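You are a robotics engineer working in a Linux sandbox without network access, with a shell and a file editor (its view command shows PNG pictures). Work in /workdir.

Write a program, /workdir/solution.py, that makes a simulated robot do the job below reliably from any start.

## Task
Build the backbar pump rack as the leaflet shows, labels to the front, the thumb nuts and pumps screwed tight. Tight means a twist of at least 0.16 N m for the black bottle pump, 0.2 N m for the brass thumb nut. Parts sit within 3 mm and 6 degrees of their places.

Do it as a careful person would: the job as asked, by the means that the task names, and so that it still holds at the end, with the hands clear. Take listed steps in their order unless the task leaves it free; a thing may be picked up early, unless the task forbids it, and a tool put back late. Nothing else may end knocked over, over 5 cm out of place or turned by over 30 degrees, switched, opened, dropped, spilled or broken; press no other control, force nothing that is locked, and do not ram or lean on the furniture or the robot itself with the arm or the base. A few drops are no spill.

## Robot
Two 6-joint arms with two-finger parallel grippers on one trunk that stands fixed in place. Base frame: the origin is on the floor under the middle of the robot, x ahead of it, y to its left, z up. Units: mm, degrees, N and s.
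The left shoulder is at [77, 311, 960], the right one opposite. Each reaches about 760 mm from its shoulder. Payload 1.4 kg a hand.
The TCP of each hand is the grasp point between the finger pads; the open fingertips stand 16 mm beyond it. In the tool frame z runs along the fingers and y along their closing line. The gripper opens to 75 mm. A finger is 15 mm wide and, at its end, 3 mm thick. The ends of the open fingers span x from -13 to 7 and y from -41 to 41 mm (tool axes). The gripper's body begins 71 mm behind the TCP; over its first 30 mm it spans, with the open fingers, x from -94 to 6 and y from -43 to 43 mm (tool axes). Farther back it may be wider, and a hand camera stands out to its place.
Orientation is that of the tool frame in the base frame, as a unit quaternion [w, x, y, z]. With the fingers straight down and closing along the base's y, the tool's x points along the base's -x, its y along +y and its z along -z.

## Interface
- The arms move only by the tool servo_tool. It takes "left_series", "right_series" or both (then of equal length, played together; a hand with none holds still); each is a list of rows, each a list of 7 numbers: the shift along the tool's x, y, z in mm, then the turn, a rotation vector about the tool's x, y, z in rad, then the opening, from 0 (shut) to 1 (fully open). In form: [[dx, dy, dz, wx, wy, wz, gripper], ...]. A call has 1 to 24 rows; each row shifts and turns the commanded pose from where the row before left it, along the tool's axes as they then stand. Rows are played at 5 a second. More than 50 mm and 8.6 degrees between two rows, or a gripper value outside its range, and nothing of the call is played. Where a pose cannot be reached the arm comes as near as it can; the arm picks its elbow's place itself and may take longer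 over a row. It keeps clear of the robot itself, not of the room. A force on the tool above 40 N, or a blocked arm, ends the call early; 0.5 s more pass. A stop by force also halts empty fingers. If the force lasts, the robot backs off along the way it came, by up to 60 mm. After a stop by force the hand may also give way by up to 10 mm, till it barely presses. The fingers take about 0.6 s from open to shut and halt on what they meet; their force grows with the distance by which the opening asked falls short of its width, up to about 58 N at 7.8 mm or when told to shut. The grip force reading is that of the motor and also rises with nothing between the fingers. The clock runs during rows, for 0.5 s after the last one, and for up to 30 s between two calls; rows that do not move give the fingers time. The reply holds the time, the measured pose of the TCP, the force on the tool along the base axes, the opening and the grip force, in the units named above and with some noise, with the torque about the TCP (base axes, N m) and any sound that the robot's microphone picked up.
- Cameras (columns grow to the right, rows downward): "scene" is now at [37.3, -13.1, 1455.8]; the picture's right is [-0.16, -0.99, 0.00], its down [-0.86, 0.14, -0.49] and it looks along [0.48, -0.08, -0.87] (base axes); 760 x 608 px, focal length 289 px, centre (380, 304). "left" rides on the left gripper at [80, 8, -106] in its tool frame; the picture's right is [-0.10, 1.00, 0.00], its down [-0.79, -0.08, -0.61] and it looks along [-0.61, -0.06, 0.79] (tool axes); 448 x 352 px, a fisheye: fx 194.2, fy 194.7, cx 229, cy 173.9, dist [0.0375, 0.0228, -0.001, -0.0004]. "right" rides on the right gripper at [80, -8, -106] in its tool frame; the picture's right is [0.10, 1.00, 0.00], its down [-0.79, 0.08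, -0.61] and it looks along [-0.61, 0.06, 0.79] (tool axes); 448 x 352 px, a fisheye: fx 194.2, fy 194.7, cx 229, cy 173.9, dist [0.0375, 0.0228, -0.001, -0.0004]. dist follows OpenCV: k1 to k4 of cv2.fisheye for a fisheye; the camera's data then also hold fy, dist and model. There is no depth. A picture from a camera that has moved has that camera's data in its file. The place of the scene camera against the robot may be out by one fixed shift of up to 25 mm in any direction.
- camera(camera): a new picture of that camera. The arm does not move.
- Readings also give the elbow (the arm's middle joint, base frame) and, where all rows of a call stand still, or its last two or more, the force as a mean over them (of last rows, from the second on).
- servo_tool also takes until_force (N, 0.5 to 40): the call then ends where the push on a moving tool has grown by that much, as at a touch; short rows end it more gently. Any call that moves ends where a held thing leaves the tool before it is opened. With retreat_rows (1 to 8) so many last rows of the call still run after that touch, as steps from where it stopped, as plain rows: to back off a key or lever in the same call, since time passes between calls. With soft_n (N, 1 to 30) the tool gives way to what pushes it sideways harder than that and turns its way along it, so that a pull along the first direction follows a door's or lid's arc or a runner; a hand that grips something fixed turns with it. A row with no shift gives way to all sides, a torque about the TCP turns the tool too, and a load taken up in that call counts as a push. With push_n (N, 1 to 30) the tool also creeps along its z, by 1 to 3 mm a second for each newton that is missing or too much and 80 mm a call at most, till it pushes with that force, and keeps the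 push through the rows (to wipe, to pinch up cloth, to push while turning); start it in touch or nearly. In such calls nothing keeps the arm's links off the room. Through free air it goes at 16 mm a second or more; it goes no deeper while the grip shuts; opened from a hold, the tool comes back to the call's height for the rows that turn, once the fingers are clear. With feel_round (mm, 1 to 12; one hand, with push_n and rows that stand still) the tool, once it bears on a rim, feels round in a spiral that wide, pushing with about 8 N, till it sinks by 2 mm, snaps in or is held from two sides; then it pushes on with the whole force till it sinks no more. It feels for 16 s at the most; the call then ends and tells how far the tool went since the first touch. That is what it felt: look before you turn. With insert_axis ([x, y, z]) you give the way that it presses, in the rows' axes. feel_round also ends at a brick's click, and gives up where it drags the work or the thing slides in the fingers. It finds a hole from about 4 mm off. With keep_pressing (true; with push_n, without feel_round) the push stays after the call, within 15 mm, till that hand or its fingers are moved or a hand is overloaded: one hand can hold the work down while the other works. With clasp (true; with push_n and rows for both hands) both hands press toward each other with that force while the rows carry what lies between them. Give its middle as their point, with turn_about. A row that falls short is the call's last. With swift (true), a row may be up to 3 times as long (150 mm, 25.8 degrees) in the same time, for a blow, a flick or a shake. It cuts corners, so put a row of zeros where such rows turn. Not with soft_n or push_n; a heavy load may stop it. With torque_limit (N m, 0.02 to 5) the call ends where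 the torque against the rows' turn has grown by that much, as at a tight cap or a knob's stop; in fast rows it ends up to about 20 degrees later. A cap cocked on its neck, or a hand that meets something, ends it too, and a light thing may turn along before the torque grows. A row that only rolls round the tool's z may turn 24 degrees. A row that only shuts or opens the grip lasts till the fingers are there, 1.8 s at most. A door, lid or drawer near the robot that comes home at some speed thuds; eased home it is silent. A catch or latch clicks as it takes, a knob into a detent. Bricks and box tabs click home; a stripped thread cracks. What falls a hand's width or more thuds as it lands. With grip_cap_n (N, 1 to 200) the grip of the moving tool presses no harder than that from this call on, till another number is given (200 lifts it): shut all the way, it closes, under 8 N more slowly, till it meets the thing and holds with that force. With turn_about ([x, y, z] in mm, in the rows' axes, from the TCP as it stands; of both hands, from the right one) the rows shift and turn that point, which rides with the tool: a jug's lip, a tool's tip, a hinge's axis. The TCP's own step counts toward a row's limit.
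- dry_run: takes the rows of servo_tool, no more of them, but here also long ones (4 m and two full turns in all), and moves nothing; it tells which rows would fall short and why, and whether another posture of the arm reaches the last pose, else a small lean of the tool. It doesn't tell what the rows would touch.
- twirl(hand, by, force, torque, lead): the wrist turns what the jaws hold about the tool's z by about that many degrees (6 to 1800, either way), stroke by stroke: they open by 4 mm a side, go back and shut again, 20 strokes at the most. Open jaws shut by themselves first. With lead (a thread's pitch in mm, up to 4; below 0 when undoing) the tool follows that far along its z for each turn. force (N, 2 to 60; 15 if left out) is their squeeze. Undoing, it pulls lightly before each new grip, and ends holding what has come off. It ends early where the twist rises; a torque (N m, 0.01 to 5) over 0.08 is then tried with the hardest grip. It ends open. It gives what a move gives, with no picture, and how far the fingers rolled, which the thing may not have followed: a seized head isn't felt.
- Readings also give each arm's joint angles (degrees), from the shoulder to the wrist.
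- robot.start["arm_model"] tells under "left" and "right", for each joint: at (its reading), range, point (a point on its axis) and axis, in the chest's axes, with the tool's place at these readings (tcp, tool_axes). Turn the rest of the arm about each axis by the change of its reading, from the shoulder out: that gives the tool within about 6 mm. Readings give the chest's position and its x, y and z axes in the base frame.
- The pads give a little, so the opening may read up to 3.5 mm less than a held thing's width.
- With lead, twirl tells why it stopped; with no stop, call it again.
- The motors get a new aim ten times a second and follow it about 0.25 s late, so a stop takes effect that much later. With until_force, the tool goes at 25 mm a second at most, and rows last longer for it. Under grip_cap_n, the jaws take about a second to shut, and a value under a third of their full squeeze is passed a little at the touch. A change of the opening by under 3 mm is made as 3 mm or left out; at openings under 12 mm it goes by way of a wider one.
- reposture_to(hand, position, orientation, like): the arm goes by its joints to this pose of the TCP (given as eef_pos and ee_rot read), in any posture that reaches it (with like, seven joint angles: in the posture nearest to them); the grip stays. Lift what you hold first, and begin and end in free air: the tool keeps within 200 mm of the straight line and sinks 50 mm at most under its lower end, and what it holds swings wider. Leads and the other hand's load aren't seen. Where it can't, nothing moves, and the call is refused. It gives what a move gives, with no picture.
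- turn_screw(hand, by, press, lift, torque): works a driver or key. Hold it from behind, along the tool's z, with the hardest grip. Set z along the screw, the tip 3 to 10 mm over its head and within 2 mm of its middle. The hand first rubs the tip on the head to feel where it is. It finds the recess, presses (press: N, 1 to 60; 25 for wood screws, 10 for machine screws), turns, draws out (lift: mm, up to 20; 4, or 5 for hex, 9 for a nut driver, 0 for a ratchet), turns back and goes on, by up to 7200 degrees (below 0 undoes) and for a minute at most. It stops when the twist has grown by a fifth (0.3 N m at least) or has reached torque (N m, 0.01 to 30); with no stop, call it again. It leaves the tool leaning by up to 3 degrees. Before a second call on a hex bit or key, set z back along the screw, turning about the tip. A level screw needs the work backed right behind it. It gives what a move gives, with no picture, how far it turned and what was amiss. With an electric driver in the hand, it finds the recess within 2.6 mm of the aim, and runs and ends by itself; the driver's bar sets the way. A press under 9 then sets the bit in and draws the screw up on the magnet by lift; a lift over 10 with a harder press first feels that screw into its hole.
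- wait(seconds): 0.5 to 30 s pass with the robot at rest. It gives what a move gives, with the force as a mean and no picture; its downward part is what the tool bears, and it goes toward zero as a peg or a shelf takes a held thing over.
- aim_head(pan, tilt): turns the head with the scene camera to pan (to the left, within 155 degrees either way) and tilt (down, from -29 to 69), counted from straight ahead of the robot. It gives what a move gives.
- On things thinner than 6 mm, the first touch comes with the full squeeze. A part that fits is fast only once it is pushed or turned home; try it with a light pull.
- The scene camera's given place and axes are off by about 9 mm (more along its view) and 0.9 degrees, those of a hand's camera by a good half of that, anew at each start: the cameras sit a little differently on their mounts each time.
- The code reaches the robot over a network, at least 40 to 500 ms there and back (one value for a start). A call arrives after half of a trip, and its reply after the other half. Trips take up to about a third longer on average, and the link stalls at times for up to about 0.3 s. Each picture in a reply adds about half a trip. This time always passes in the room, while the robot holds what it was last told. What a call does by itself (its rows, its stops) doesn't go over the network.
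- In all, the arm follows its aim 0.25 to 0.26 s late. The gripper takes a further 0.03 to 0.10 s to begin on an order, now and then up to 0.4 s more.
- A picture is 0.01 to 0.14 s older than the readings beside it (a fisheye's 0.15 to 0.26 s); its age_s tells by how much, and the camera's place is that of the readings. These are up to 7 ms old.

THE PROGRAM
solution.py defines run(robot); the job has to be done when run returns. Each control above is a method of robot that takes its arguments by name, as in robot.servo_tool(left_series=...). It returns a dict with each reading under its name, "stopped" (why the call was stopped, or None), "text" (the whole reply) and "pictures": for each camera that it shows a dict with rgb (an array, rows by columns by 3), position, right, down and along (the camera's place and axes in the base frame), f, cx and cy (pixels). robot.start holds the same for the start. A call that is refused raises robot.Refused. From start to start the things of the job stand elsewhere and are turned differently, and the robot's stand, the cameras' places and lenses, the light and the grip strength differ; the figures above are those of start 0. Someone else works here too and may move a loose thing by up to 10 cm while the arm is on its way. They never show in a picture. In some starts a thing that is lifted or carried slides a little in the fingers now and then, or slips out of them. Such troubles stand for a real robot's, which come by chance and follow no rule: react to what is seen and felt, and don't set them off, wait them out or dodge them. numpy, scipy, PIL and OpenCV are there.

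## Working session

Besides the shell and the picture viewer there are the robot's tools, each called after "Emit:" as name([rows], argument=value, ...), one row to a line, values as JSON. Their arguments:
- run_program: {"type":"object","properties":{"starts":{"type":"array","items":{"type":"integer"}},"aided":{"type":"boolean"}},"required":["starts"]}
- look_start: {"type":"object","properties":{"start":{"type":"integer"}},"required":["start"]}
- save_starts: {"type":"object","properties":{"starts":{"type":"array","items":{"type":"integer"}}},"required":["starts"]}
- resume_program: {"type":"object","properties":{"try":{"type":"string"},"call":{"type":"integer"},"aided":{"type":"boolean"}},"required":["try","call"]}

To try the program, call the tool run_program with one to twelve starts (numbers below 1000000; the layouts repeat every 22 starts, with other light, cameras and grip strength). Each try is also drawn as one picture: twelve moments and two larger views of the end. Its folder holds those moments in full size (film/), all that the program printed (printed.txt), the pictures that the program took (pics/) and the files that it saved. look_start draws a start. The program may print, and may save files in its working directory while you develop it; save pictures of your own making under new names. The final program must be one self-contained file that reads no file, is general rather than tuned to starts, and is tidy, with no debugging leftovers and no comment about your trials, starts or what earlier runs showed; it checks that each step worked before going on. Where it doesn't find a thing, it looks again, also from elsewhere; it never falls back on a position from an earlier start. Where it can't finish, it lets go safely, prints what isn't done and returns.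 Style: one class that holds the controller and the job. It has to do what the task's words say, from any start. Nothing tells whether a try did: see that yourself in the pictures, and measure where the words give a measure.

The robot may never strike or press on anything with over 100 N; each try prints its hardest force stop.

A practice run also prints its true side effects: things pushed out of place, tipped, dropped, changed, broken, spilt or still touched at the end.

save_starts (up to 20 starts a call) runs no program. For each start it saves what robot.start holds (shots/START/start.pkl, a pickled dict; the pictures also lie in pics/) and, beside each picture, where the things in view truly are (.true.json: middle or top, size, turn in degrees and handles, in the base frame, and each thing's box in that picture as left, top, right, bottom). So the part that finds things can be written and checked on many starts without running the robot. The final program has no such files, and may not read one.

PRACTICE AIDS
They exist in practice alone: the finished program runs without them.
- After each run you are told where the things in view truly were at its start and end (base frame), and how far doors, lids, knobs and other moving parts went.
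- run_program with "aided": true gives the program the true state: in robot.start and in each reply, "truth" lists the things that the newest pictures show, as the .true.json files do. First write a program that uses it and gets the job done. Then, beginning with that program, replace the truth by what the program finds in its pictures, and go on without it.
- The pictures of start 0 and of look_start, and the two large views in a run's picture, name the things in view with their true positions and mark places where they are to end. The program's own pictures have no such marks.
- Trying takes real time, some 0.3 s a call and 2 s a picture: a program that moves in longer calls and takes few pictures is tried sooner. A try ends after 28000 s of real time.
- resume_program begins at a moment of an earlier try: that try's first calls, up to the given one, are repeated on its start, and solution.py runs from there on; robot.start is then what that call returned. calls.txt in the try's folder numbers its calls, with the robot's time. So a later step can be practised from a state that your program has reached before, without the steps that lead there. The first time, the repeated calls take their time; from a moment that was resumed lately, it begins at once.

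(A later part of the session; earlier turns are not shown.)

Emit:
run_program(starts=[112,113,114,115,116,117,118,119,120,121], aided=false)

```text
start 112: the program ran to its end; ended at 2103 s after 934 calls; force stops 0; side effects: none; picture: runs/047_start112/film.png
truly, at the start (base frame, mm): purple backbar bottle middle [727.0, 324.0, 801.0], turned -167.0 degrees; purple name tag middle [386.0, 82.0, 763.0], turned -85.0 degrees; orange backbar bottle middle [469.0, 212.0, 801.0], turned 139.0 degrees; orange name tag middle [393.0, 10.0, 763.0], turned -85.0 degrees; green backbar bottle middle [586.0, 205.0, 801.0], turned 84.0 degrees; green name tag middle [380.0, 154.0, 763.0], turned -85.0 degrees; white keeper plate middle [503.0, -169.0, 756.0], turned -1.0 degrees; black drip pan middle [533.0, -271.0, 748.0], turned -165.0 degrees; steel drip grate middle [554.0, -381.0, 752.0], turned 171.0 degrees; black bottle pump middle [429.0, 298.0, 816.0], turned -90.0 degrees; black bottle pump middle [504.0, 298.0, 816.0], turned -90.0 degrees; black bottle pump middle [579.0, 298.0, 816.0], turned -90.0 degrees; brass thumb nut middle [341.0, -253.0, 746.0], turned -73.0 degrees; brass thumb nut middle [356.0, -375.0, 746.0], turned -72.0 degrees; wooden plate rest middle [503.0, -169.0, 747.0], turned -91.0 degrees; wooden tag holder middle [386.0, 82.0, 748.0], turned -85.0 degrees
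truly, at the end (base frame, mm): purple backbar bottle middle [567.0, 86.0, 809.0], turned -90.0 degrees; purple name tag middle [458.0, 88.0, 766.0], turned -90.0 degrees; orange backbar bottle middle [566.0, 15.0, 809.0], turned 91.0 degrees; orange name tag middle [458.0, 15.0, 766.0], turned -90.0 degrees; green backbar bottle middle [565.0, -57.0, 809.0], turned 91.0 degrees; green name tag middle [457.0, -57.0, 766.0], turned -91.0 degrees; white keeper plate middle [565.0, 14.0, 850.0], turned 89.0 degrees; black drip pan middle [500.0, 14.0, 756.0], turned -90.0 degrees; steel drip grate middle [500.0, 14.0, 764.0], turned -90.0 degrees; black bottle pump middle [559.0, -57.0, 830.0], turned -91.0 degrees; black bottle pump middle [560.0, 15.0, 830.0], turned -91.0 degrees; black bottle pump middle [561.0, 86.0, 831.0], turned -91.0 degrees; brass thumb nut middle [566.0, 138.0, 859.0], turned 4.0 degrees; brass thumb nut middle [565.0, -108.0, 859.0], turned -36.0 degrees; small yellow t-shirt middle [488.0, 608.0, 770.0], its own corners (two of the hem, then the upper outer ends) [[472.0, 643.0, 748.0], [470.0, 616.0, 741.0], [402.0, 551.0, 741.0], [588.0, 637.0, 741.0]], the middle of its top edge [513.0, 566.0, 741.0], 21% lying open
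The rack is built.

start 113: the program ran to its end; ended at 1999 s after 958 calls; force stops 0; side effects: none; picture: runs/047_start113/film.png
truly, at the start (base frame, mm): purple backbar bottle middle [731.0, 281.0, 801.0], turned -17.0 degrees; purple name tag middle [378.0, 24.0, 763.0], turned -71.0 degrees; orange backbar bottle middle [348.0, 343.0, 801.0], turned -158.0 degrees; orange name tag middle [401.0, -44.0, 763.0], turned -71.0 degrees; green backbar bottle middle [653.0, 270.0, 801.0], turned -155.0 degrees; green name tag middle [355.0, 92.0, 763.0], turned -71.0 degrees; white keeper plate middle [502.0, -180.0, 756.0], turned -5.0 degrees; black drip pan middle [515.0, -383.0, 748.0], turned 177.0 degrees; steel drip grate middle [550.0, -306.0, 752.0], turned -2.0 degrees; black bottle pump middle [429.0, 298.0, 816.0], turned -90.0 degrees; black bottle pump middle [504.0, 298.0, 816.0], turned -90.0 degrees; black bottle pump middle [579.0, 298.0, 816.0], turned -90.0 degrees; brass thumb nut middle [349.0, -248.0, 746.0], turned 33.0 degrees; brass thumb nut middle [377.0, -360.0, 746.0], turned -100.0 degrees; wooden tag holder middle [378.0, 24.0, 748.0], turned -71.0 degrees; wooden plate rest middle [502.0, -180.0, 747.0], turned -95.0 degrees
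truly, at the end (base frame, mm): purple backbar bottle middle [566.0, 87.0, 809.0], turned -89.0 degrees; purple name tag middle [458.0, 87.0, 766.0], turned -90.0 degrees; orange backbar bottle middle [566.0, 14.0, 809.0], turned 91.0 degrees; orange name tag middle [458.0, 15.0, 766.0], turned -90.0 degrees; green backbar bottle middle [566.0, -57.0, 809.0], turned -89.0 degrees; green name tag middle [458.0, -57.0, 766.0], turned -90.0 degrees; white keeper plate middle [565.0, 14.0, 850.0], turned 90.0 degrees; black drip pan middle [500.0, 16.0, 756.0], turned -90.0 degrees; steel drip grate middle [500.0, 15.0, 764.0], turned 89.0 degrees; black bottle pump middle [560.0, -57.0, 831.0], turned -90.0 degrees; black bottle pump middle [560.0, 87.0, 830.0], turned -91.0 degrees; black bottle pump middle [560.0, 15.0, 830.0], turned -92.0 degrees; brass thumb nut middle [566.0, 138.0, 859.0], turned 73.0 degrees; brass thumb nut middle [565.0, -108.0, 859.0], turned -67.0 degrees; small yellow t-shirt middle [488.0, 608.0, 770.0], its own corners (two of the hem, then the upper outer ends) [[472.0, 643.0, 748.0], [470.0, 616.0, 741.0], [402.0, 551.0, 741.0], [588.0, 637.0, 741.0]], the middle of its top edge [513.0, 566.0, 741.0], 21% lying open
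The rack is built.

start 114: the program ran to its end; ended at 2642 s after 1473 calls; force stops 0; side effects: none; picture: runs/047_start114/film.png
truly, at the start (base frame, mm): purple backbar bottle middle [459.0, 258.0, 801.0], turned 33.0 degrees; purple name tag middle [389.0, 25.0, 763.0], turned -78.0 degrees; orange backbar bottle middle [459.0, 436.0, 801.0], turned -47.0 degrees; orange name tag middle [404.0, -46.0, 763.0], turned -78.0 degrees; green backbar bottle middle [375.0, 207.0, 801.0], turned -12.0 degrees; green name tag middle [375.0, 95.0, 763.0], turned -78.0 degrees; white keeper plate middle [498.0, -133.0, 756.0], turned 0.0 degrees; black drip pan middle [527.0, -207.0, 748.0], turned 1.0 degrees; steel drip grate middle [545.0, -304.0, 752.0], turned -163.0 degrees; black bottle pump middle [429.0, 348.0, 816.0], turned -90.0 degrees; black bottle pump middle [504.0, 348.0, 816.0], turned -90.0 degrees; black bottle pump middle [579.0, 348.0, 816.0], turned -90.0 degrees; brass thumb nut middle [350.0, -249.0, 746.0], turned -39.0 degrees; brass thumb nut middle [372.0, -312.0, 746.0], turned -111.0 degrees; small yellow t-shirt middle [488.0, 658.0, 770.0], its own corners (two of the hem, then the upper outer ends) [[472.0, 693.0, 748.0], [470.0, 666.0, 741.0], [402.0, 601.0, 741.0], [588.0, 687.0, 741.0]], the middle of its top edge [513.0, 616.0, 741.0], 21% lying open
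truly, at the end (base frame, mm): purple backbar bottle middle [564.0, 136.0, 809.0], turned 91.0 degrees; purple name tag middle [456.0, 137.0, 766.0], turned -91.0 degrees; orange backbar bottle middle [563.0, 64.0, 809.0], turned -89.0 degrees; orange name tag middle [455.0, 65.0, 766.0], turned -90.0 degrees; green backbar bottle middle [563.0, -8.0, 809.0], turned -89.0 degrees; green name tag middle [455.0, -7.0, 766.0], turned -90.0 degrees; white keeper plate middle [564.0, 65.0, 850.0], turned -91.0 degrees; black drip pan middle [499.0, 65.0, 756.0], turned 90.0 degrees; steel drip grate middle [498.0, 65.0, 764.0], turned -90.0 degrees; black bottle pump middle [557.0, -8.0, 830.0], turned -91.0 degrees; black bottle pump middle [557.0, 64.0, 831.0], turned -89.0 degrees; black bottle pump middle [558.0, 136.0, 831.0], turned -89.0 degrees; brass thumb nut middle [564.0, 187.0, 859.0], turned 47.0 degrees; brass thumb nut middle [563.0, -59.0, 859.0], turned -141.0 degrees; small yellow t-shirt middle [488.0, 658.0, 770.0], its own corners (two of the hem, then the upper outer ends) [[472.0, 693.0, 748.0], [470.0, 666.0, 741.0], [402.0, 601.0, 741.0], [588.0, 687.0, 741.0]], the middle of its top edge [513.0, 616.0, 741.0], 21% lying open
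The rack is built.

start 115: the program ran to its end; ended at 2117 s after 1038 calls; force stops 0; side effects: none; picture: runs/047_start115/film.png
truly, at the start (base frame, mm): purple backbar bottle middle [591.0, 315.0, 801.0], turned 39.0 degrees; purple name tag middle [425.0, -14.0, 763.0], turned -108.0 degrees; orange backbar bottle middle [755.0, 265.0, 801.0], turned 76.0 degrees; orange name tag middle [403.0, -83.0, 763.0], turned -108.0 degrees; green backbar bottle middle [507.0, 165.0, 801.0], turned -54.0 degrees; green name tag middle [447.0, 54.0, 763.0], turned -108.0 degrees; white keeper plate middle [550.0, -222.0, 756.0], turned -3.0 degrees; black drip pan middle [598.0, -299.0, 748.0], turned -1.0 degrees; steel drip grate middle [571.0, -411.0, 752.0], turned -29.0 degrees; black bottle pump middle [479.0, 248.0, 816.0], turned -90.0 degrees; black bottle pump middle [554.0, 248.0, 816.0], turned -90.0 degrees; black bottle pump middle [629.0, 248.0, 816.0], turned -90.0 degrees; brass thumb nut middle [455.0, -287.0, 746.0], turned -85.0 degrees; brass thumb nut middle [439.0, -372.0, 746.0], turned -103.0 degrees; small yellow t-shirt middle [538.0, 558.0, 770.0], its own corners (two of the hem, then the upper outer ends) [[522.0, 593.0, 748.0], [520.0, 566.0, 741.0], [452.0, 501.0, 741.0], [638.0, 587.0, 741.0]], the middle of its top edge [563.0, 516.0, 741.0], 21% lying open
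truly, at the end (base frame, mm): purple backbar bottle middle [616.0, 37.0, 809.0], turned 90.0 degrees; purple name tag middle [508.0, 37.0, 766.0], turned -90.0 degrees; orange backbar bottle middle [615.0, -35.0, 809.0], turned 90.0 degrees; orange name tag middle [508.0, -35.0, 766.0], turned -90.0 degrees; green backbar bottle middle [615.0, -108.0, 809.0], turned -89.0 degrees; green name tag middle [507.0, -107.0, 766.0], turned -90.0 degrees; white keeper plate middle [614.0, -36.0, 850.0], turned 90.0 degrees; black drip pan middle [550.0, -35.0, 756.0], turned 90.0 degrees; steel drip grate middle [550.0, -34.0, 764.0], turned 90.0 degrees; black bottle pump middle [609.0, -108.0, 830.0], turned -89.0 degrees; black bottle pump middle [609.0, -35.0, 830.0], turned -92.0 degrees; black bottle pump middle [610.0, 37.0, 831.0], turned -90.0 degrees; brass thumb nut middle [616.0, 87.0, 859.0], turned 19.0 degrees; brass thumb nut middle [615.0, -159.0, 859.0], turned -99.0 degrees; small yellow t-shirt middle [538.0, 558.0, 770.0], its own corners (two of the hem, then the upper outer ends) [[522.0, 593.0, 748.0], [520.0, 566.0, 741.0], [452.0, 501.0, 741.0], [638.0, 587.0, 741.0]], the middle of its top edge [563.0, 516.0, 741.0], 21% lying open
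The rack is built.

start 116: the program ran to its end; ended at 2131 s after 1114 calls; force stops 0; side effects: none; picture: runs/047_start116/film.png
truly, at the start (base frame, mm): purple backbar bottle middle [360.0, 403.0, 801.0], turned 101.0 degrees; purple name tag middle [402.0, 33.0, 763.0], turned -90.0 degrees; orange backbar bottle middle [566.0, 260.0, 801.0], turned -131.0 degrees; orange name tag middle [402.0, -39.0, 763.0], turned -90.0 degrees; green backbar bottle middle [529.0, 426.0, 801.0], turned 48.0 degrees; green name tag middle [401.0, 105.0, 763.0], turned -90.0 degrees; white keeper plate middle [495.0, -136.0, 756.0], turned 1.0 degrees; black drip pan middle [535.0, -227.0, 748.0], turned -2.0 degrees; steel drip grate middle [640.0, -299.0, 752.0], turned 179.0 degrees; black bottle pump middle [429.0, 348.0, 816.0], turned -90.0 degrees; black bottle pump middle [504.0, 348.0, 816.0], turned -90.0 degrees; black bottle pump middle [579.0, 348.0, 816.0], turned -90.0 degrees; brass thumb nut middle [371.0, -198.0, 746.0], turned -80.0 degrees; brass thumb nut middle [354.0, -301.0, 746.0], turned 132.0 degrees; wooden tag holder middle [402.0, 33.0, 748.0], turned -90.0 degrees; wooden plate rest middle [495.0, -136.0, 747.0], turned -89.0 degrees
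truly, at the end (base frame, mm): purple backbar bottle middle [565.0, 137.0, 809.0], turned 91.0 degrees; purple name tag middle [456.0, 137.0, 766.0], turned -90.0 degrees; orange backbar bottle middle [565.0, 65.0, 809.0], turned -89.0 degrees; orange name tag middle [457.0, 65.0, 766.0], turned -90.0 degrees; green backbar bottle middle [564.0, -7.0, 809.0], turned 91.0 degrees; green name tag middle [456.0, -7.0, 766.0], turned -90.0 degrees; white keeper plate middle [564.0, 64.0, 850.0], turned 89.0 degrees; black drip pan middle [499.0, 66.0, 756.0], turned 90.0 degrees; steel drip grate middle [499.0, 66.0, 764.0], turned -90.0 degrees; black bottle pump middle [558.0, -7.0, 830.0], turned -89.0 degrees; black bottle pump middle [559.0, 65.0, 831.0], turned -90.0 degrees; black bottle pump middle [559.0, 137.0, 830.0], turned -90.0 degrees; brass thumb nut middle [565.0, 188.0, 859.0], turned -47.0 degrees; brass thumb nut middle [564.0, -58.0, 859.0], turned -136.0 degrees; small yellow t-shirt middle [488.0, 658.0, 770.0], its own corners (two of the hem, then the upper outer ends) [[472.0, 693.0, 748.0], [470.0, 666.0, 741.0], [402.0, 601.0, 741.0], [588.0, 687.0, 741.0]], the middle of its top edge [513.0, 616.0, 741.0], 21% lying open
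The rack is built.

start 117: the program ran to its end; ended at 2193 s after 1113 calls; force stops 0; side effects: none; picture: runs/047_start117/film.png
truly, at the start (base frame, mm): purple backbar bottle middle [512.0, 245.0, 801.0], turned -6.0 degrees; purple name tag middle [433.0, 49.0, 763.0], turned -103.0 degrees; orange backbar bottle middle [740.0, 381.0, 801.0], turned -129.0 degrees; orange name tag middle [417.0, -21.0, 763.0], turned -103.0 degrees; green backbar bottle middle [411.0, 222.0, 801.0], turned -129.0 degrees; green name tag middle [449.0, 119.0, 763.0], turned -103.0 degrees; white keeper plate middle [531.0, -126.0, 756.0], turned -5.0 degrees; black drip pan middle [575.0, -200.0, 748.0], turned 2.0 degrees; steel drip grate middle [591.0, -307.0, 752.0], turned 20.0 degrees; black bottle pump middle [479.0, 348.0, 816.0], turned -90.0 degrees; black bottle pump middle [554.0, 348.0, 816.0], turned -90.0 degrees; black bottle pump middle [629.0, 348.0, 816.0], turned -90.0 degrees; brass thumb nut middle [436.0, -187.0, 746.0], turned -97.0 degrees; brass thumb nut middle [429.0, -301.0, 746.0], turned -80.0 degrees; small yellow t-shirt middle [538.0, 658.0, 770.0], its own corners (two of the hem, then the upper outer ends) [[522.0, 693.0, 748.0], [520.0, 666.0, 741.0], [452.0, 601.0, 741.0], [638.0, 687.0, 741.0]], the middle of its top edge [563.0, 616.0, 741.0], 21% lying open
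truly, at the end (base frame, mm): purple backbar bottle middle [615.0, 136.0, 809.0], turned -89.0 degrees; purple name tag middle [507.0, 137.0, 766.0], turned -91.0 degrees; orange backbar bottle middle [615.0, 64.0, 809.0], turned -90.0 degrees; orange name tag middle [507.0, 65.0, 766.0], turned -90.0 degrees; green backbar bottle middle [614.0, -8.0, 809.0], turned -91.0 degrees; green name tag middle [506.0, -7.0, 766.0], turned -91.0 degrees; white keeper plate middle [614.0, 63.0, 850.0], turned -91.0 degrees; black drip pan middle [549.0, 66.0, 756.0], turned 90.0 degrees; steel drip grate middle [549.0, 65.0, 764.0], turned 89.0 degrees; black bottle pump middle [608.0, -8.0, 831.0], turned -92.0 degrees; black bottle pump middle [609.0, 64.0, 830.0], turned -91.0 degrees; black bottle pump middle [609.0, 136.0, 830.0], turned -92.0 degrees; brass thumb nut middle [615.0, 187.0, 859.0], turned -56.0 degrees; brass thumb nut middle [614.0, -59.0, 859.0], turned -89.0 degrees
The rack is built.

start 118: the program ran to its end; ended at 3030 s after 1349 calls; force stops 0; side effects: none; picture: runs/047_start118/film.png
truly, at the start (base frame, mm): purple backbar bottle middle [562.0, 200.0, 801.0], turned -99.0 degrees; purple name tag middle [394.0, 52.0, 763.0], turned -100.0 degrees; orange backbar bottle middle [581.0, 376.0, 801.0], turned 179.0 degrees; orange name tag middle [382.0, -19.0, 763.0], turned -100.0 degrees; green backbar bottle middle [414.0, 219.0, 801.0], turned -129.0 degrees; green name tag middle [406.0, 123.0, 763.0], turned -100.0 degrees; white keeper plate middle [498.0, -166.0, 756.0], turned 5.0 degrees; black drip pan middle [580.0, -245.0, 748.0], turned 1.0 degrees; steel drip grate middle [518.0, -364.0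, 752.0], turned -23.0 degrees; black bottle pump middle [429.0, 298.0, 816.0], turned -90.0 degrees; black bottle pump middle [504.0, 298.0, 816.0], turned -90.0 degrees; black bottle pump middle [579.0, 298.0, 816.0], turned -90.0 degrees; brass thumb nut middle [396.0, -233.0, 746.0], turned -88.0 degrees; brass thumb nut middle [367.0, -323.0, 746.0], turned -63.0 degrees; wooden tag holder middle [394.0, 52.0, 748.0], turned -100.0 degrees; steel pump rack middle [524.0, 15.0, 801.0], turned -90.0 degrees
truly, at the end (base frame, mm): purple backbar bottle middle [567.0, 86.0, 809.0], turned -89.0 degrees; purple name tag middle [459.0, 87.0, 766.0], turned -90.0 degrees; orange backbar bottle middle [566.0, 14.0, 809.0], turned 91.0 degrees; orange name tag middle [459.0, 15.0, 766.0], turned -90.0 degrees; green backbar bottle middle [566.0, -58.0, 809.0], turned -89.0 degrees; green name tag middle [458.0, -57.0, 766.0], turned -90.0 degrees; white keeper plate middle [566.0, 14.0, 850.0], turned 89.0 degrees; black drip pan middle [501.0, 15.0, 756.0], turned 89.0 degrees; steel drip grate middle [501.0, 15.0, 764.0], turned -91.0 degrees; black bottle pump middle [561.0, 86.0, 831.0], turned -89.0 degrees; black bottle pump middle [560.0, -58.0, 830.0], turned -90.0 degrees; black bottle pump middle [560.0, 14.0, 831.0], turned -90.0 degrees; brass thumb nut middle [567.0, 137.0, 859.0], turned -26.0 degrees; brass thumb nut middle [566.0, -109.0, 859.0], turned 26.0 degrees; small yellow t-shirt middle [488.0, 608.0, 770.0], its own corners (two of the hem, then the upper outer ends) [[472.0, 643.0, 748.0], [470.0, 616.0, 741.0], [402.0, 551.0, 741.0], [588.0, 637.0, 741.0]], the middle of its top edge [513.0, 566.0, 741.0], 21% lying open
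The rack is built.

start 119: the program ran to its end; ended at 2025 s after 1030 calls; force stops 0; side effects: none; picture: runs/047_start119/film.png
truly, at the start (base frame, mm): purple backbar bottle middle [534.0, 273.0, 801.0], turned -83.0 degrees; purple name tag middle [357.0, -47.0, 763.0], turned -93.0 degrees; orange backbar bottle middle [432.0, 279.0, 801.0], turned -171.0 degrees; orange name tag middle [354.0, -119.0, 763.0], turned -93.0 degrees; green backbar bottle middle [493.0, 108.0, 801.0], turned 176.0 degrees; green name tag middle [361.0, 25.0, 763.0], turned -93.0 degrees; white keeper plate middle [509.0, -273.0, 756.0], turned -5.0 degrees; black drip pan middle [522.0, -373.0, 748.0], turned -3.0 degrees; steel drip grate middle [512.0, -469.0, 752.0], turned 163.0 degrees; black bottle pump middle [429.0, 198.0, 816.0], turned -90.0 degrees; black bottle pump middle [504.0, 198.0, 816.0], turned -90.0 degrees; black bottle pump middle [579.0, 198.0, 816.0], turned -90.0 degrees; brass thumb nut middle [368.0, -335.0, 746.0], turned -83.0 degrees; brass thumb nut middle [384.0, -389.0, 746.0], turned 107.0 degrees; wooden tag holder middle [357.0, -47.0, 748.0], turned -93.0 degrees; small yellow t-shirt middle [488.0, 508.0, 770.0], its own corners (two of the hem, then the upper outer ends) [[472.0, 543.0, 748.0], [470.0, 516.0, 741.0], [402.0, 451.0, 741.0], [588.0, 537.0, 741.0]], the middle of its top edge [513.0, 466.0, 741.0], 21% lying open
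truly, at the end (base frame, mm): purple backbar bottle middle [566.0, -14.0, 809.0], turned -89.0 degrees; purple name tag middle [458.0, -13.0, 766.0], turned -90.0 degrees; orange backbar bottle middle [566.0, -86.0, 809.0], turned 91.0 degrees; orange name tag middle [458.0, -85.0, 766.0], turned -91.0 degrees; green backbar bottle middle [565.0, -158.0, 809.0], turned 91.0 degrees; green name tag middle [457.0, -156.0, 766.0], turned -90.0 degrees; white keeper plate middle [566.0, -86.0, 850.0], turned 90.0 degrees; black drip pan middle [501.0, -84.0, 756.0], turned 89.0 degrees; steel drip grate middle [500.0, -85.0, 764.0], turned -91.0 degrees; black bottle pump middle [559.0, -158.0, 830.0], turned -91.0 degrees; black bottle pump middle [560.0, -86.0, 830.0], turned -88.0 degrees; black bottle pump middle [560.0, -14.0, 831.0], turned -90.0 degrees; brass thumb nut middle [567.0, 37.0, 859.0], turned 8.0 degrees; brass thumb nut middle [565.0, -209.0, 859.0], turned 75.0 degrees; small yellow t-shirt middle [488.0, 508.0, 770.0], its own corners (two of the hem, then the upper outer ends) [[472.0, 543.0, 748.0], [470.0, 516.0, 741.0], [402.0, 451.0, 741.0], [588.0, 537.0, 741.0]], the middle of its top edge [513.0, 466.0, 741.0], 21% lying open
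The rack is built.

start 120: the program ran to its end; ended at 1893 s after 919 calls; force stops 0; side effects: none; picture: runs/047_start120/film.png
truly, at the start (base frame, mm): purple backbar bottle middle [748.0, 210.0, 801.0], turned 41.0 degrees; purple name tag middle [369.0, 33.0, 763.0], turned -101.0 degrees; orange backbar bottle middle [353.0, 212.0, 801.0], turned -78.0 degrees; orange name tag middle [355.0, -38.0, 763.0], turned -101.0 degrees; green backbar bottle middle [519.0, 124.0, 801.0], turned -158.0 degrees; green name tag middle [382.0, 103.0, 763.0], turned -101.0 degrees; white keeper plate middle [470.0, -276.0, 756.0], turned 7.0 degrees; black drip pan middle [425.0, -484.0, 748.0], turned 179.0 degrees; steel drip grate middle [527.0, -393.0, 752.0], turned 177.0 degrees; black bottle pump middle [429.0, 198.0, 816.0], turned -90.0 degrees; black bottle pump middle [504.0, 198.0, 816.0], turned -90.0 degrees; black bottle pump middle [579.0, 198.0, 816.0], turned -90.0 degrees; brass thumb nut middle [349.0, -364.0, 746.0], turned -81.0 degrees; brass thumb nut middle [360.0, -422.0, 746.0], turned -78.0 degrees; wooden plate rest middle [470.0, -276.0, 747.0], turned -83.0 degrees; small yellow t-shirt middle [488.0, 508.0, 770.0], its own corners (two of the hem, then the upper outer ends) [[472.0, 543.0, 748.0], [470.0, 516.0, 741.0], [402.0, 451.0, 741.0], [588.0, 537.0, 741.0]], the middle of its top edge [513.0, 466.0, 741.0], 21% lying open
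truly, at the end (base frame, mm): purple backbar bottle middle [566.0, -14.0, 809.0], turned 90.0 degrees; purple name tag middle [459.0, -12.0, 766.0], turned -91.0 degrees; orange backbar bottle middle [565.0, -86.0, 809.0], turned -89.0 degrees; orange name tag middle [457.0, -85.0, 766.0], turned -90.0 degrees; green backbar bottle middle [564.0, -158.0, 809.0], turned 90.0 degrees; green name tag middle [456.0, -157.0, 766.0], turned -91.0 degrees; white keeper plate middle [564.0, -86.0, 850.0], turned 89.0 degrees; black drip pan middle [500.0, -85.0, 756.0], turned -90.0 degrees; steel drip grate middle [500.0, -85.0, 764.0], turned -90.0 degrees; black bottle pump middle [558.0, -158.0, 831.0], turned -87.0 degrees; black bottle pump middle [559.0, -86.0, 831.0], turned -90.0 degrees; black bottle pump middle [560.0, -14.0, 830.0], turned -90.0 degrees; brass thumb nut middle [567.0, 37.0, 859.0], turned -60.0 degrees; brass thumb nut middle [564.0, -209.0, 859.0], turned -110.0 degrees; small yellow t-shirt middle [488.0, 508.0, 770.0], its own corners (two of the hem, then the upper outer ends) [[472.0, 543.0, 748.0], [470.0, 516.0, 741.0], [402.0, 451.0, 741.0], [588.0, 537.0, 741.0]], the middle of its top edge [513.0, 466.0, 741.0], 21% lying open
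The rack is built.

start 121: the program ran to its end; ended at 2928 s after 1518 calls; force stops 0; side effects: none; picture: runs/047_start121/film.png
truly, at the start (base frame, mm): purple backbar bottle middle [721.0, 352.0, 801.0], turned 5.0 degrees; purple name tag middle [379.0, 34.0, 763.0], turned -95.0 degrees; orange backbar bottle middle [373.0, 232.0, 801.0], turned 80.0 degrees; orange name tag middle [372.0, -37.0, 763.0], turned -95.0 degrees; green backbar bottle middle [549.0, 218.0, 801.0], turned -94.0 degrees; green name tag middle [385.0, 106.0, 763.0], turned -95.0 degrees; white keeper plate middle [502.0, -186.0, 756.0], turned 1.0 degrees; black drip pan middle [578.0, -277.0, 748.0], turned -7.0 degrees; steel drip grate middle [540.0, -364.0, 752.0], turned 6.0 degrees; black bottle pump middle [429.0, 298.0, 816.0], turned -90.0 degrees; black bottle pump middle [504.0, 298.0, 816.0], turned -90.0 degrees; black bottle pump middle [579.0, 298.0, 816.0], turned -90.0 degrees; brass thumb nut middle [382.0, -126.0, 746.0], turned 63.0 degrees; brass thumb nut middle [437.0, -270.0, 746.0], turned -118.0 degrees; small yellow t-shirt middle [488.0, 608.0, 770.0], its own corners (two of the hem, then the upper outer ends) [[472.0, 643.0, 748.0], [470.0, 616.0, 741.0], [402.0, 551.0, 741.0], [588.0, 637.0, 741.0]], the middle of its top edge [513.0, 566.0, 741.0], 21% lying open; wooden plate rest middle [502.0, -186.0, 747.0], turned -89.0 degrees
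truly, at the end (base frame, mm): purple backbar bottle middle [565.0, 87.0, 809.0], turned -89.0 degrees; purple name tag middle [457.0, 87.0, 766.0], turned -90.0 degrees; orange backbar bottle middle [565.0, 15.0, 809.0], turned 91.0 degrees; orange name tag middle [457.0, 16.0, 766.0], turned -90.0 degrees; green backbar bottle middle [565.0, -57.0, 809.0], turned -89.0 degrees; green name tag middle [457.0, -57.0, 766.0], turned -90.0 degrees; white keeper plate middle [565.0, 16.0, 850.0], turned 90.0 degrees; black drip pan middle [500.0, 15.0, 756.0], turned 90.0 degrees; steel drip grate middle [501.0, 15.0, 764.0], turned 90.0 degrees; black bottle pump middle [559.0, -57.0, 831.0], turned -90.0 degrees; black bottle pump middle [559.0, 15.0, 830.0], turned -90.0 degrees; black bottle pump middle [559.0, 87.0, 831.0], turned -89.0 degrees; brass thumb nut middle [565.0, 138.0, 859.0], turned 121.0 degrees; brass thumb nut middle [565.0, -108.0, 859.0], turned -93.0 degrees; small yellow t-shirt middle [488.0, 608.0, 770.0], its own corners (two of the hem, then the upper outer ends) [[472.0, 643.0, 748.0], [470.0, 616.0, 741.0], [402.0, 551.0, 741.0], [588.0, 637.0, 741.0]], the middle of its top edge [513.0, 566.0, 741.0], 21% lying open
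The rack is built.
```

```bash
cd /workdir && md5sum solution.py old/final_v2.py runs/047_start112/solution.py && python3 - <<'E'
import numpy as np
# nuts(L,R), bottles(p,o,g), keeper, pan, grate, tags(p,o,g)
D={112:[(566,138),(565,-108),(567,86),(566,15),(565,-57),(565,14),(500,14),(500,14),(458,88),(458,15),(457,-57)],
113:[(566,138),(565,-108),(566,87),(566,14),(566,-57),(565,14),(500,16),(500,15),(458,87),(458,15),(458,-57)],
114:[(564,187),(563,-59),(564,136),(563,64),(563,-8),(564,65),(499,65),(498,65),(456,137),(455,65),(455,-7)],
115:[(616,87),(615,-159),(616,37),(615,-35),(615,-108),(614,-36),(550,-35),(550,-34),(508,37),(508,-35),(507,-107)],
116:[(565,188),(564,-58),(565,137),(565,65),(564,-7),(564,64),(499,66),(499,66),(456,137),(457,65),(456,-7)],
117:[(615,187),(614,-59),(615,136),(615,64),(614,-8),(614,63),(549,66),(549,65),(507,137),(507,65),(506,-7)],
118:[(567,137),(566,-109),(567,86),(566,14),(566,-58),(566,14),(501,15),(501,15),(459,87),(459,15),(458,-57)],
119:[(567,37),(565,-209),(566,-14),(566,-86),(565,-158),(566,-86),(501,-84),(500,-85),(458,-13),(458,-85),(457,-156)],
120:[(567,37),(564,-209),(566,-14),(565,-86),(564,-158),(564,-86),(500,-85),(500,-85),(459,-12),(457,-85),(456,-157)],
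121:[(565,138),(565,-108),(565,87),(565,15),(565,-57),(565,16),(500,15),(501,15),(457,87),(457,16),(457,-57)]}
N=np.array([(0,123),(0,-123),(0,72),(0,0),(0,-72),(0,0),(-65,0),(-65,0),(-108,72),(-108,0),(-108,-72)],float)
for s,P in D.items():
    P=np.array(P,float);y=(P[0]-P[1]);y/=np.linalg.norm(y);R=np.array([[y[1],-y[0]],y])
    e=np.linalg.norm((P-P[:2].mean(0))@R.T-N,axis=1);print(s,'worst %.1f'%e.max(),'grate %.1f'%e[7],'grate-pan %.1f'%np.linalg.norm(P[7]-P[6]))
E
for s in $(seq 112 121); do echo "== $s"; cut -d' ' -f4- runs/047_start$s/calls.txt | sort | uniq -c | tr '\n' ';'; echo; python3 - <<E
L=[l.split() for l in open('runs/047_start$s/calls.txt') if l[0].isdigit()]
n=[l[3] for l in L];i=0;T=[]
while i<len(n)-17:
    if n[i:i+17:2]==['camera']*9 and all(x=='servo_tool' for x in n[i+1:i+17:2]): T.append(L[i][1]);i+=17
    else: i+=1
print('tours at',T)
E
done
```

```text
64cdacea576e48b6decc476c818d48a1  solution.py
64cdacea576e48b6decc476c818d48a1  old/final_v2.py
64cdacea576e48b6decc476c818d48a1  runs/047_start112/solution.py
112 worst 1.6 grate 1.4 grate-pan 0.0
113 worst 1.1 grate 0.6 grate-pan 1.0
114 worst 1.1 grate 0.9 grate-pan 1.0
115 worst 1.8 grate 1.8 grate-pan 1.0
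116 worst 1.1 grate 0.9 grate-pan 0.0
117 worst 1.8 grate 0.9 grate-pan 1.0
118 worst 0.9 grate 0.9 grate-pan 0.0
119 worst 1.5 grate 1.1 grate-pan 1.4
120 worst 1.5 grate 0.5 grate-pan 0.0
121 worst 1.0 grate 1.0 grate-pan 1.0
== 112
    181 camera;     22 reposture_to;    731 servo_tool;
tours at ['9.7', '49.8']
== 113
    200 camera;     22 reposture_to;    736 servo_tool;
tours at ['9.6', '45.1', '376.6', '408.4']
== 114
    276 camera;     22 reposture_to;   1175 servo_tool;
tours at ['6.4', '40.0', '964.3', '995.8']
== 115
    214 camera;     24 reposture_to;    800 servo_tool;
tours at ['6.8', '41.6', '1242.5', '1274.8']
== 116
    207 camera;     24 reposture_to;    883 servo_tool;
tours at ['11.0', '44.4']
== 117
    246 camera;     24 reposture_to;    843 servo_tool;
tours at ['6.8', '41.0', '391.3', '422.8', '510.5', '542.2']
== 118
    373 camera;     24 reposture_to;    952 servo_tool;
tours at ['9.7', '43.3', '850.4', '881.5', '918.2', '1513.1', '1543.8', '1586.5', '1700.1', '1731.9', '1775.5', '1947.2', '1978.2', '2016.4', '2168.6', '2200.2', '2244.3', '2365.6', '2395.9']
== 119
    220 camera;     22 reposture_to;    788 servo_tool;
tours at ['8.8', '43.6', '1757.9', '1789.3']
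== 120
    185 camera;     24 reposture_to;    710 servo_tool;
tours at ['8.1', '43.8']
== 121
    296 camera;     22 reposture_to;   1200 servo_tool;
tours at ['7.0', '43.5', '1122.0', '1156.1', '2715.9', '2749.2']
```

View /workdir/runs/047_start118/film.png

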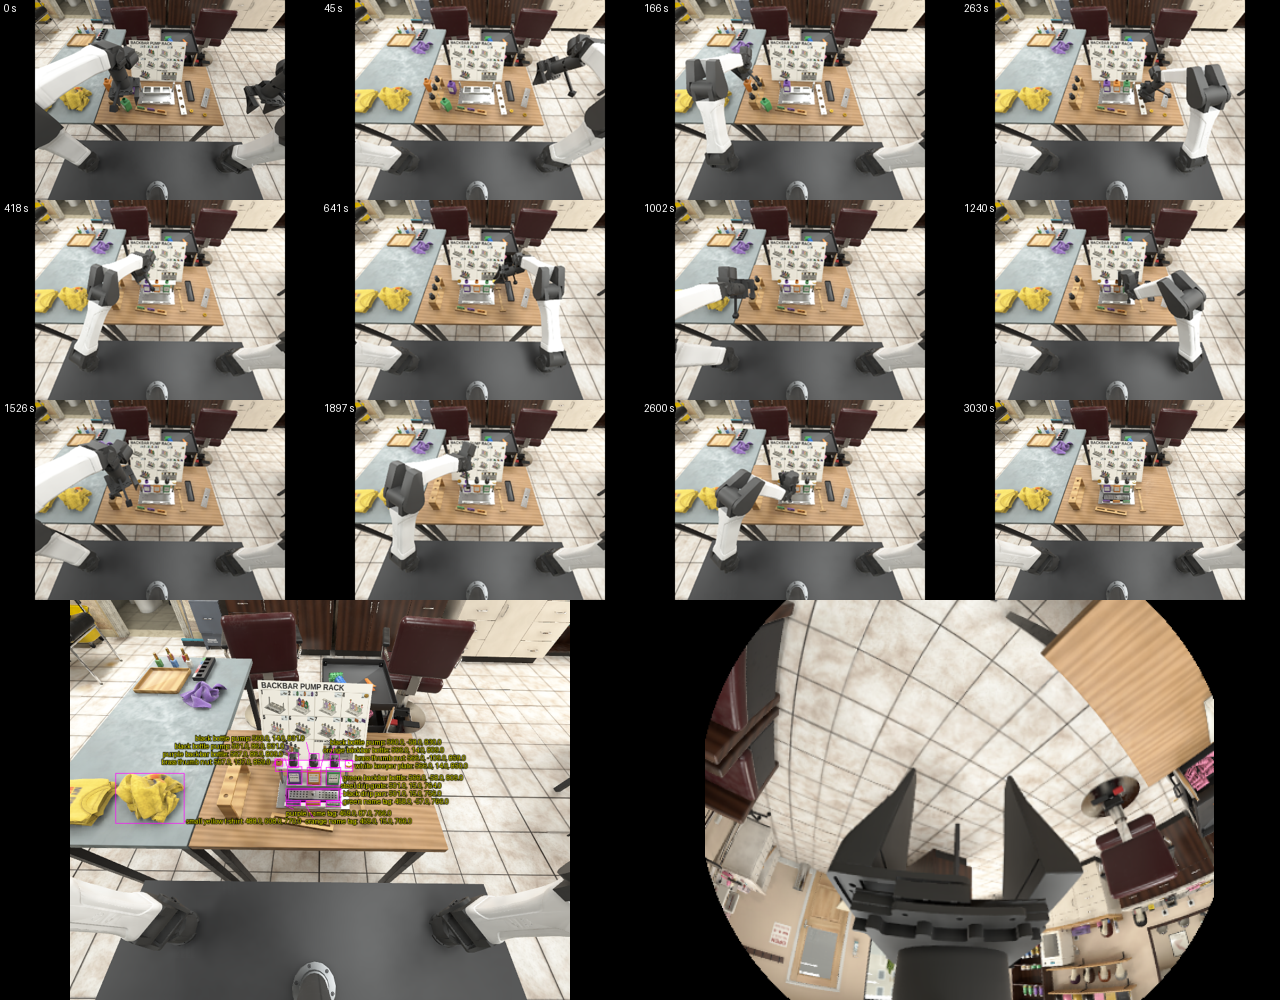

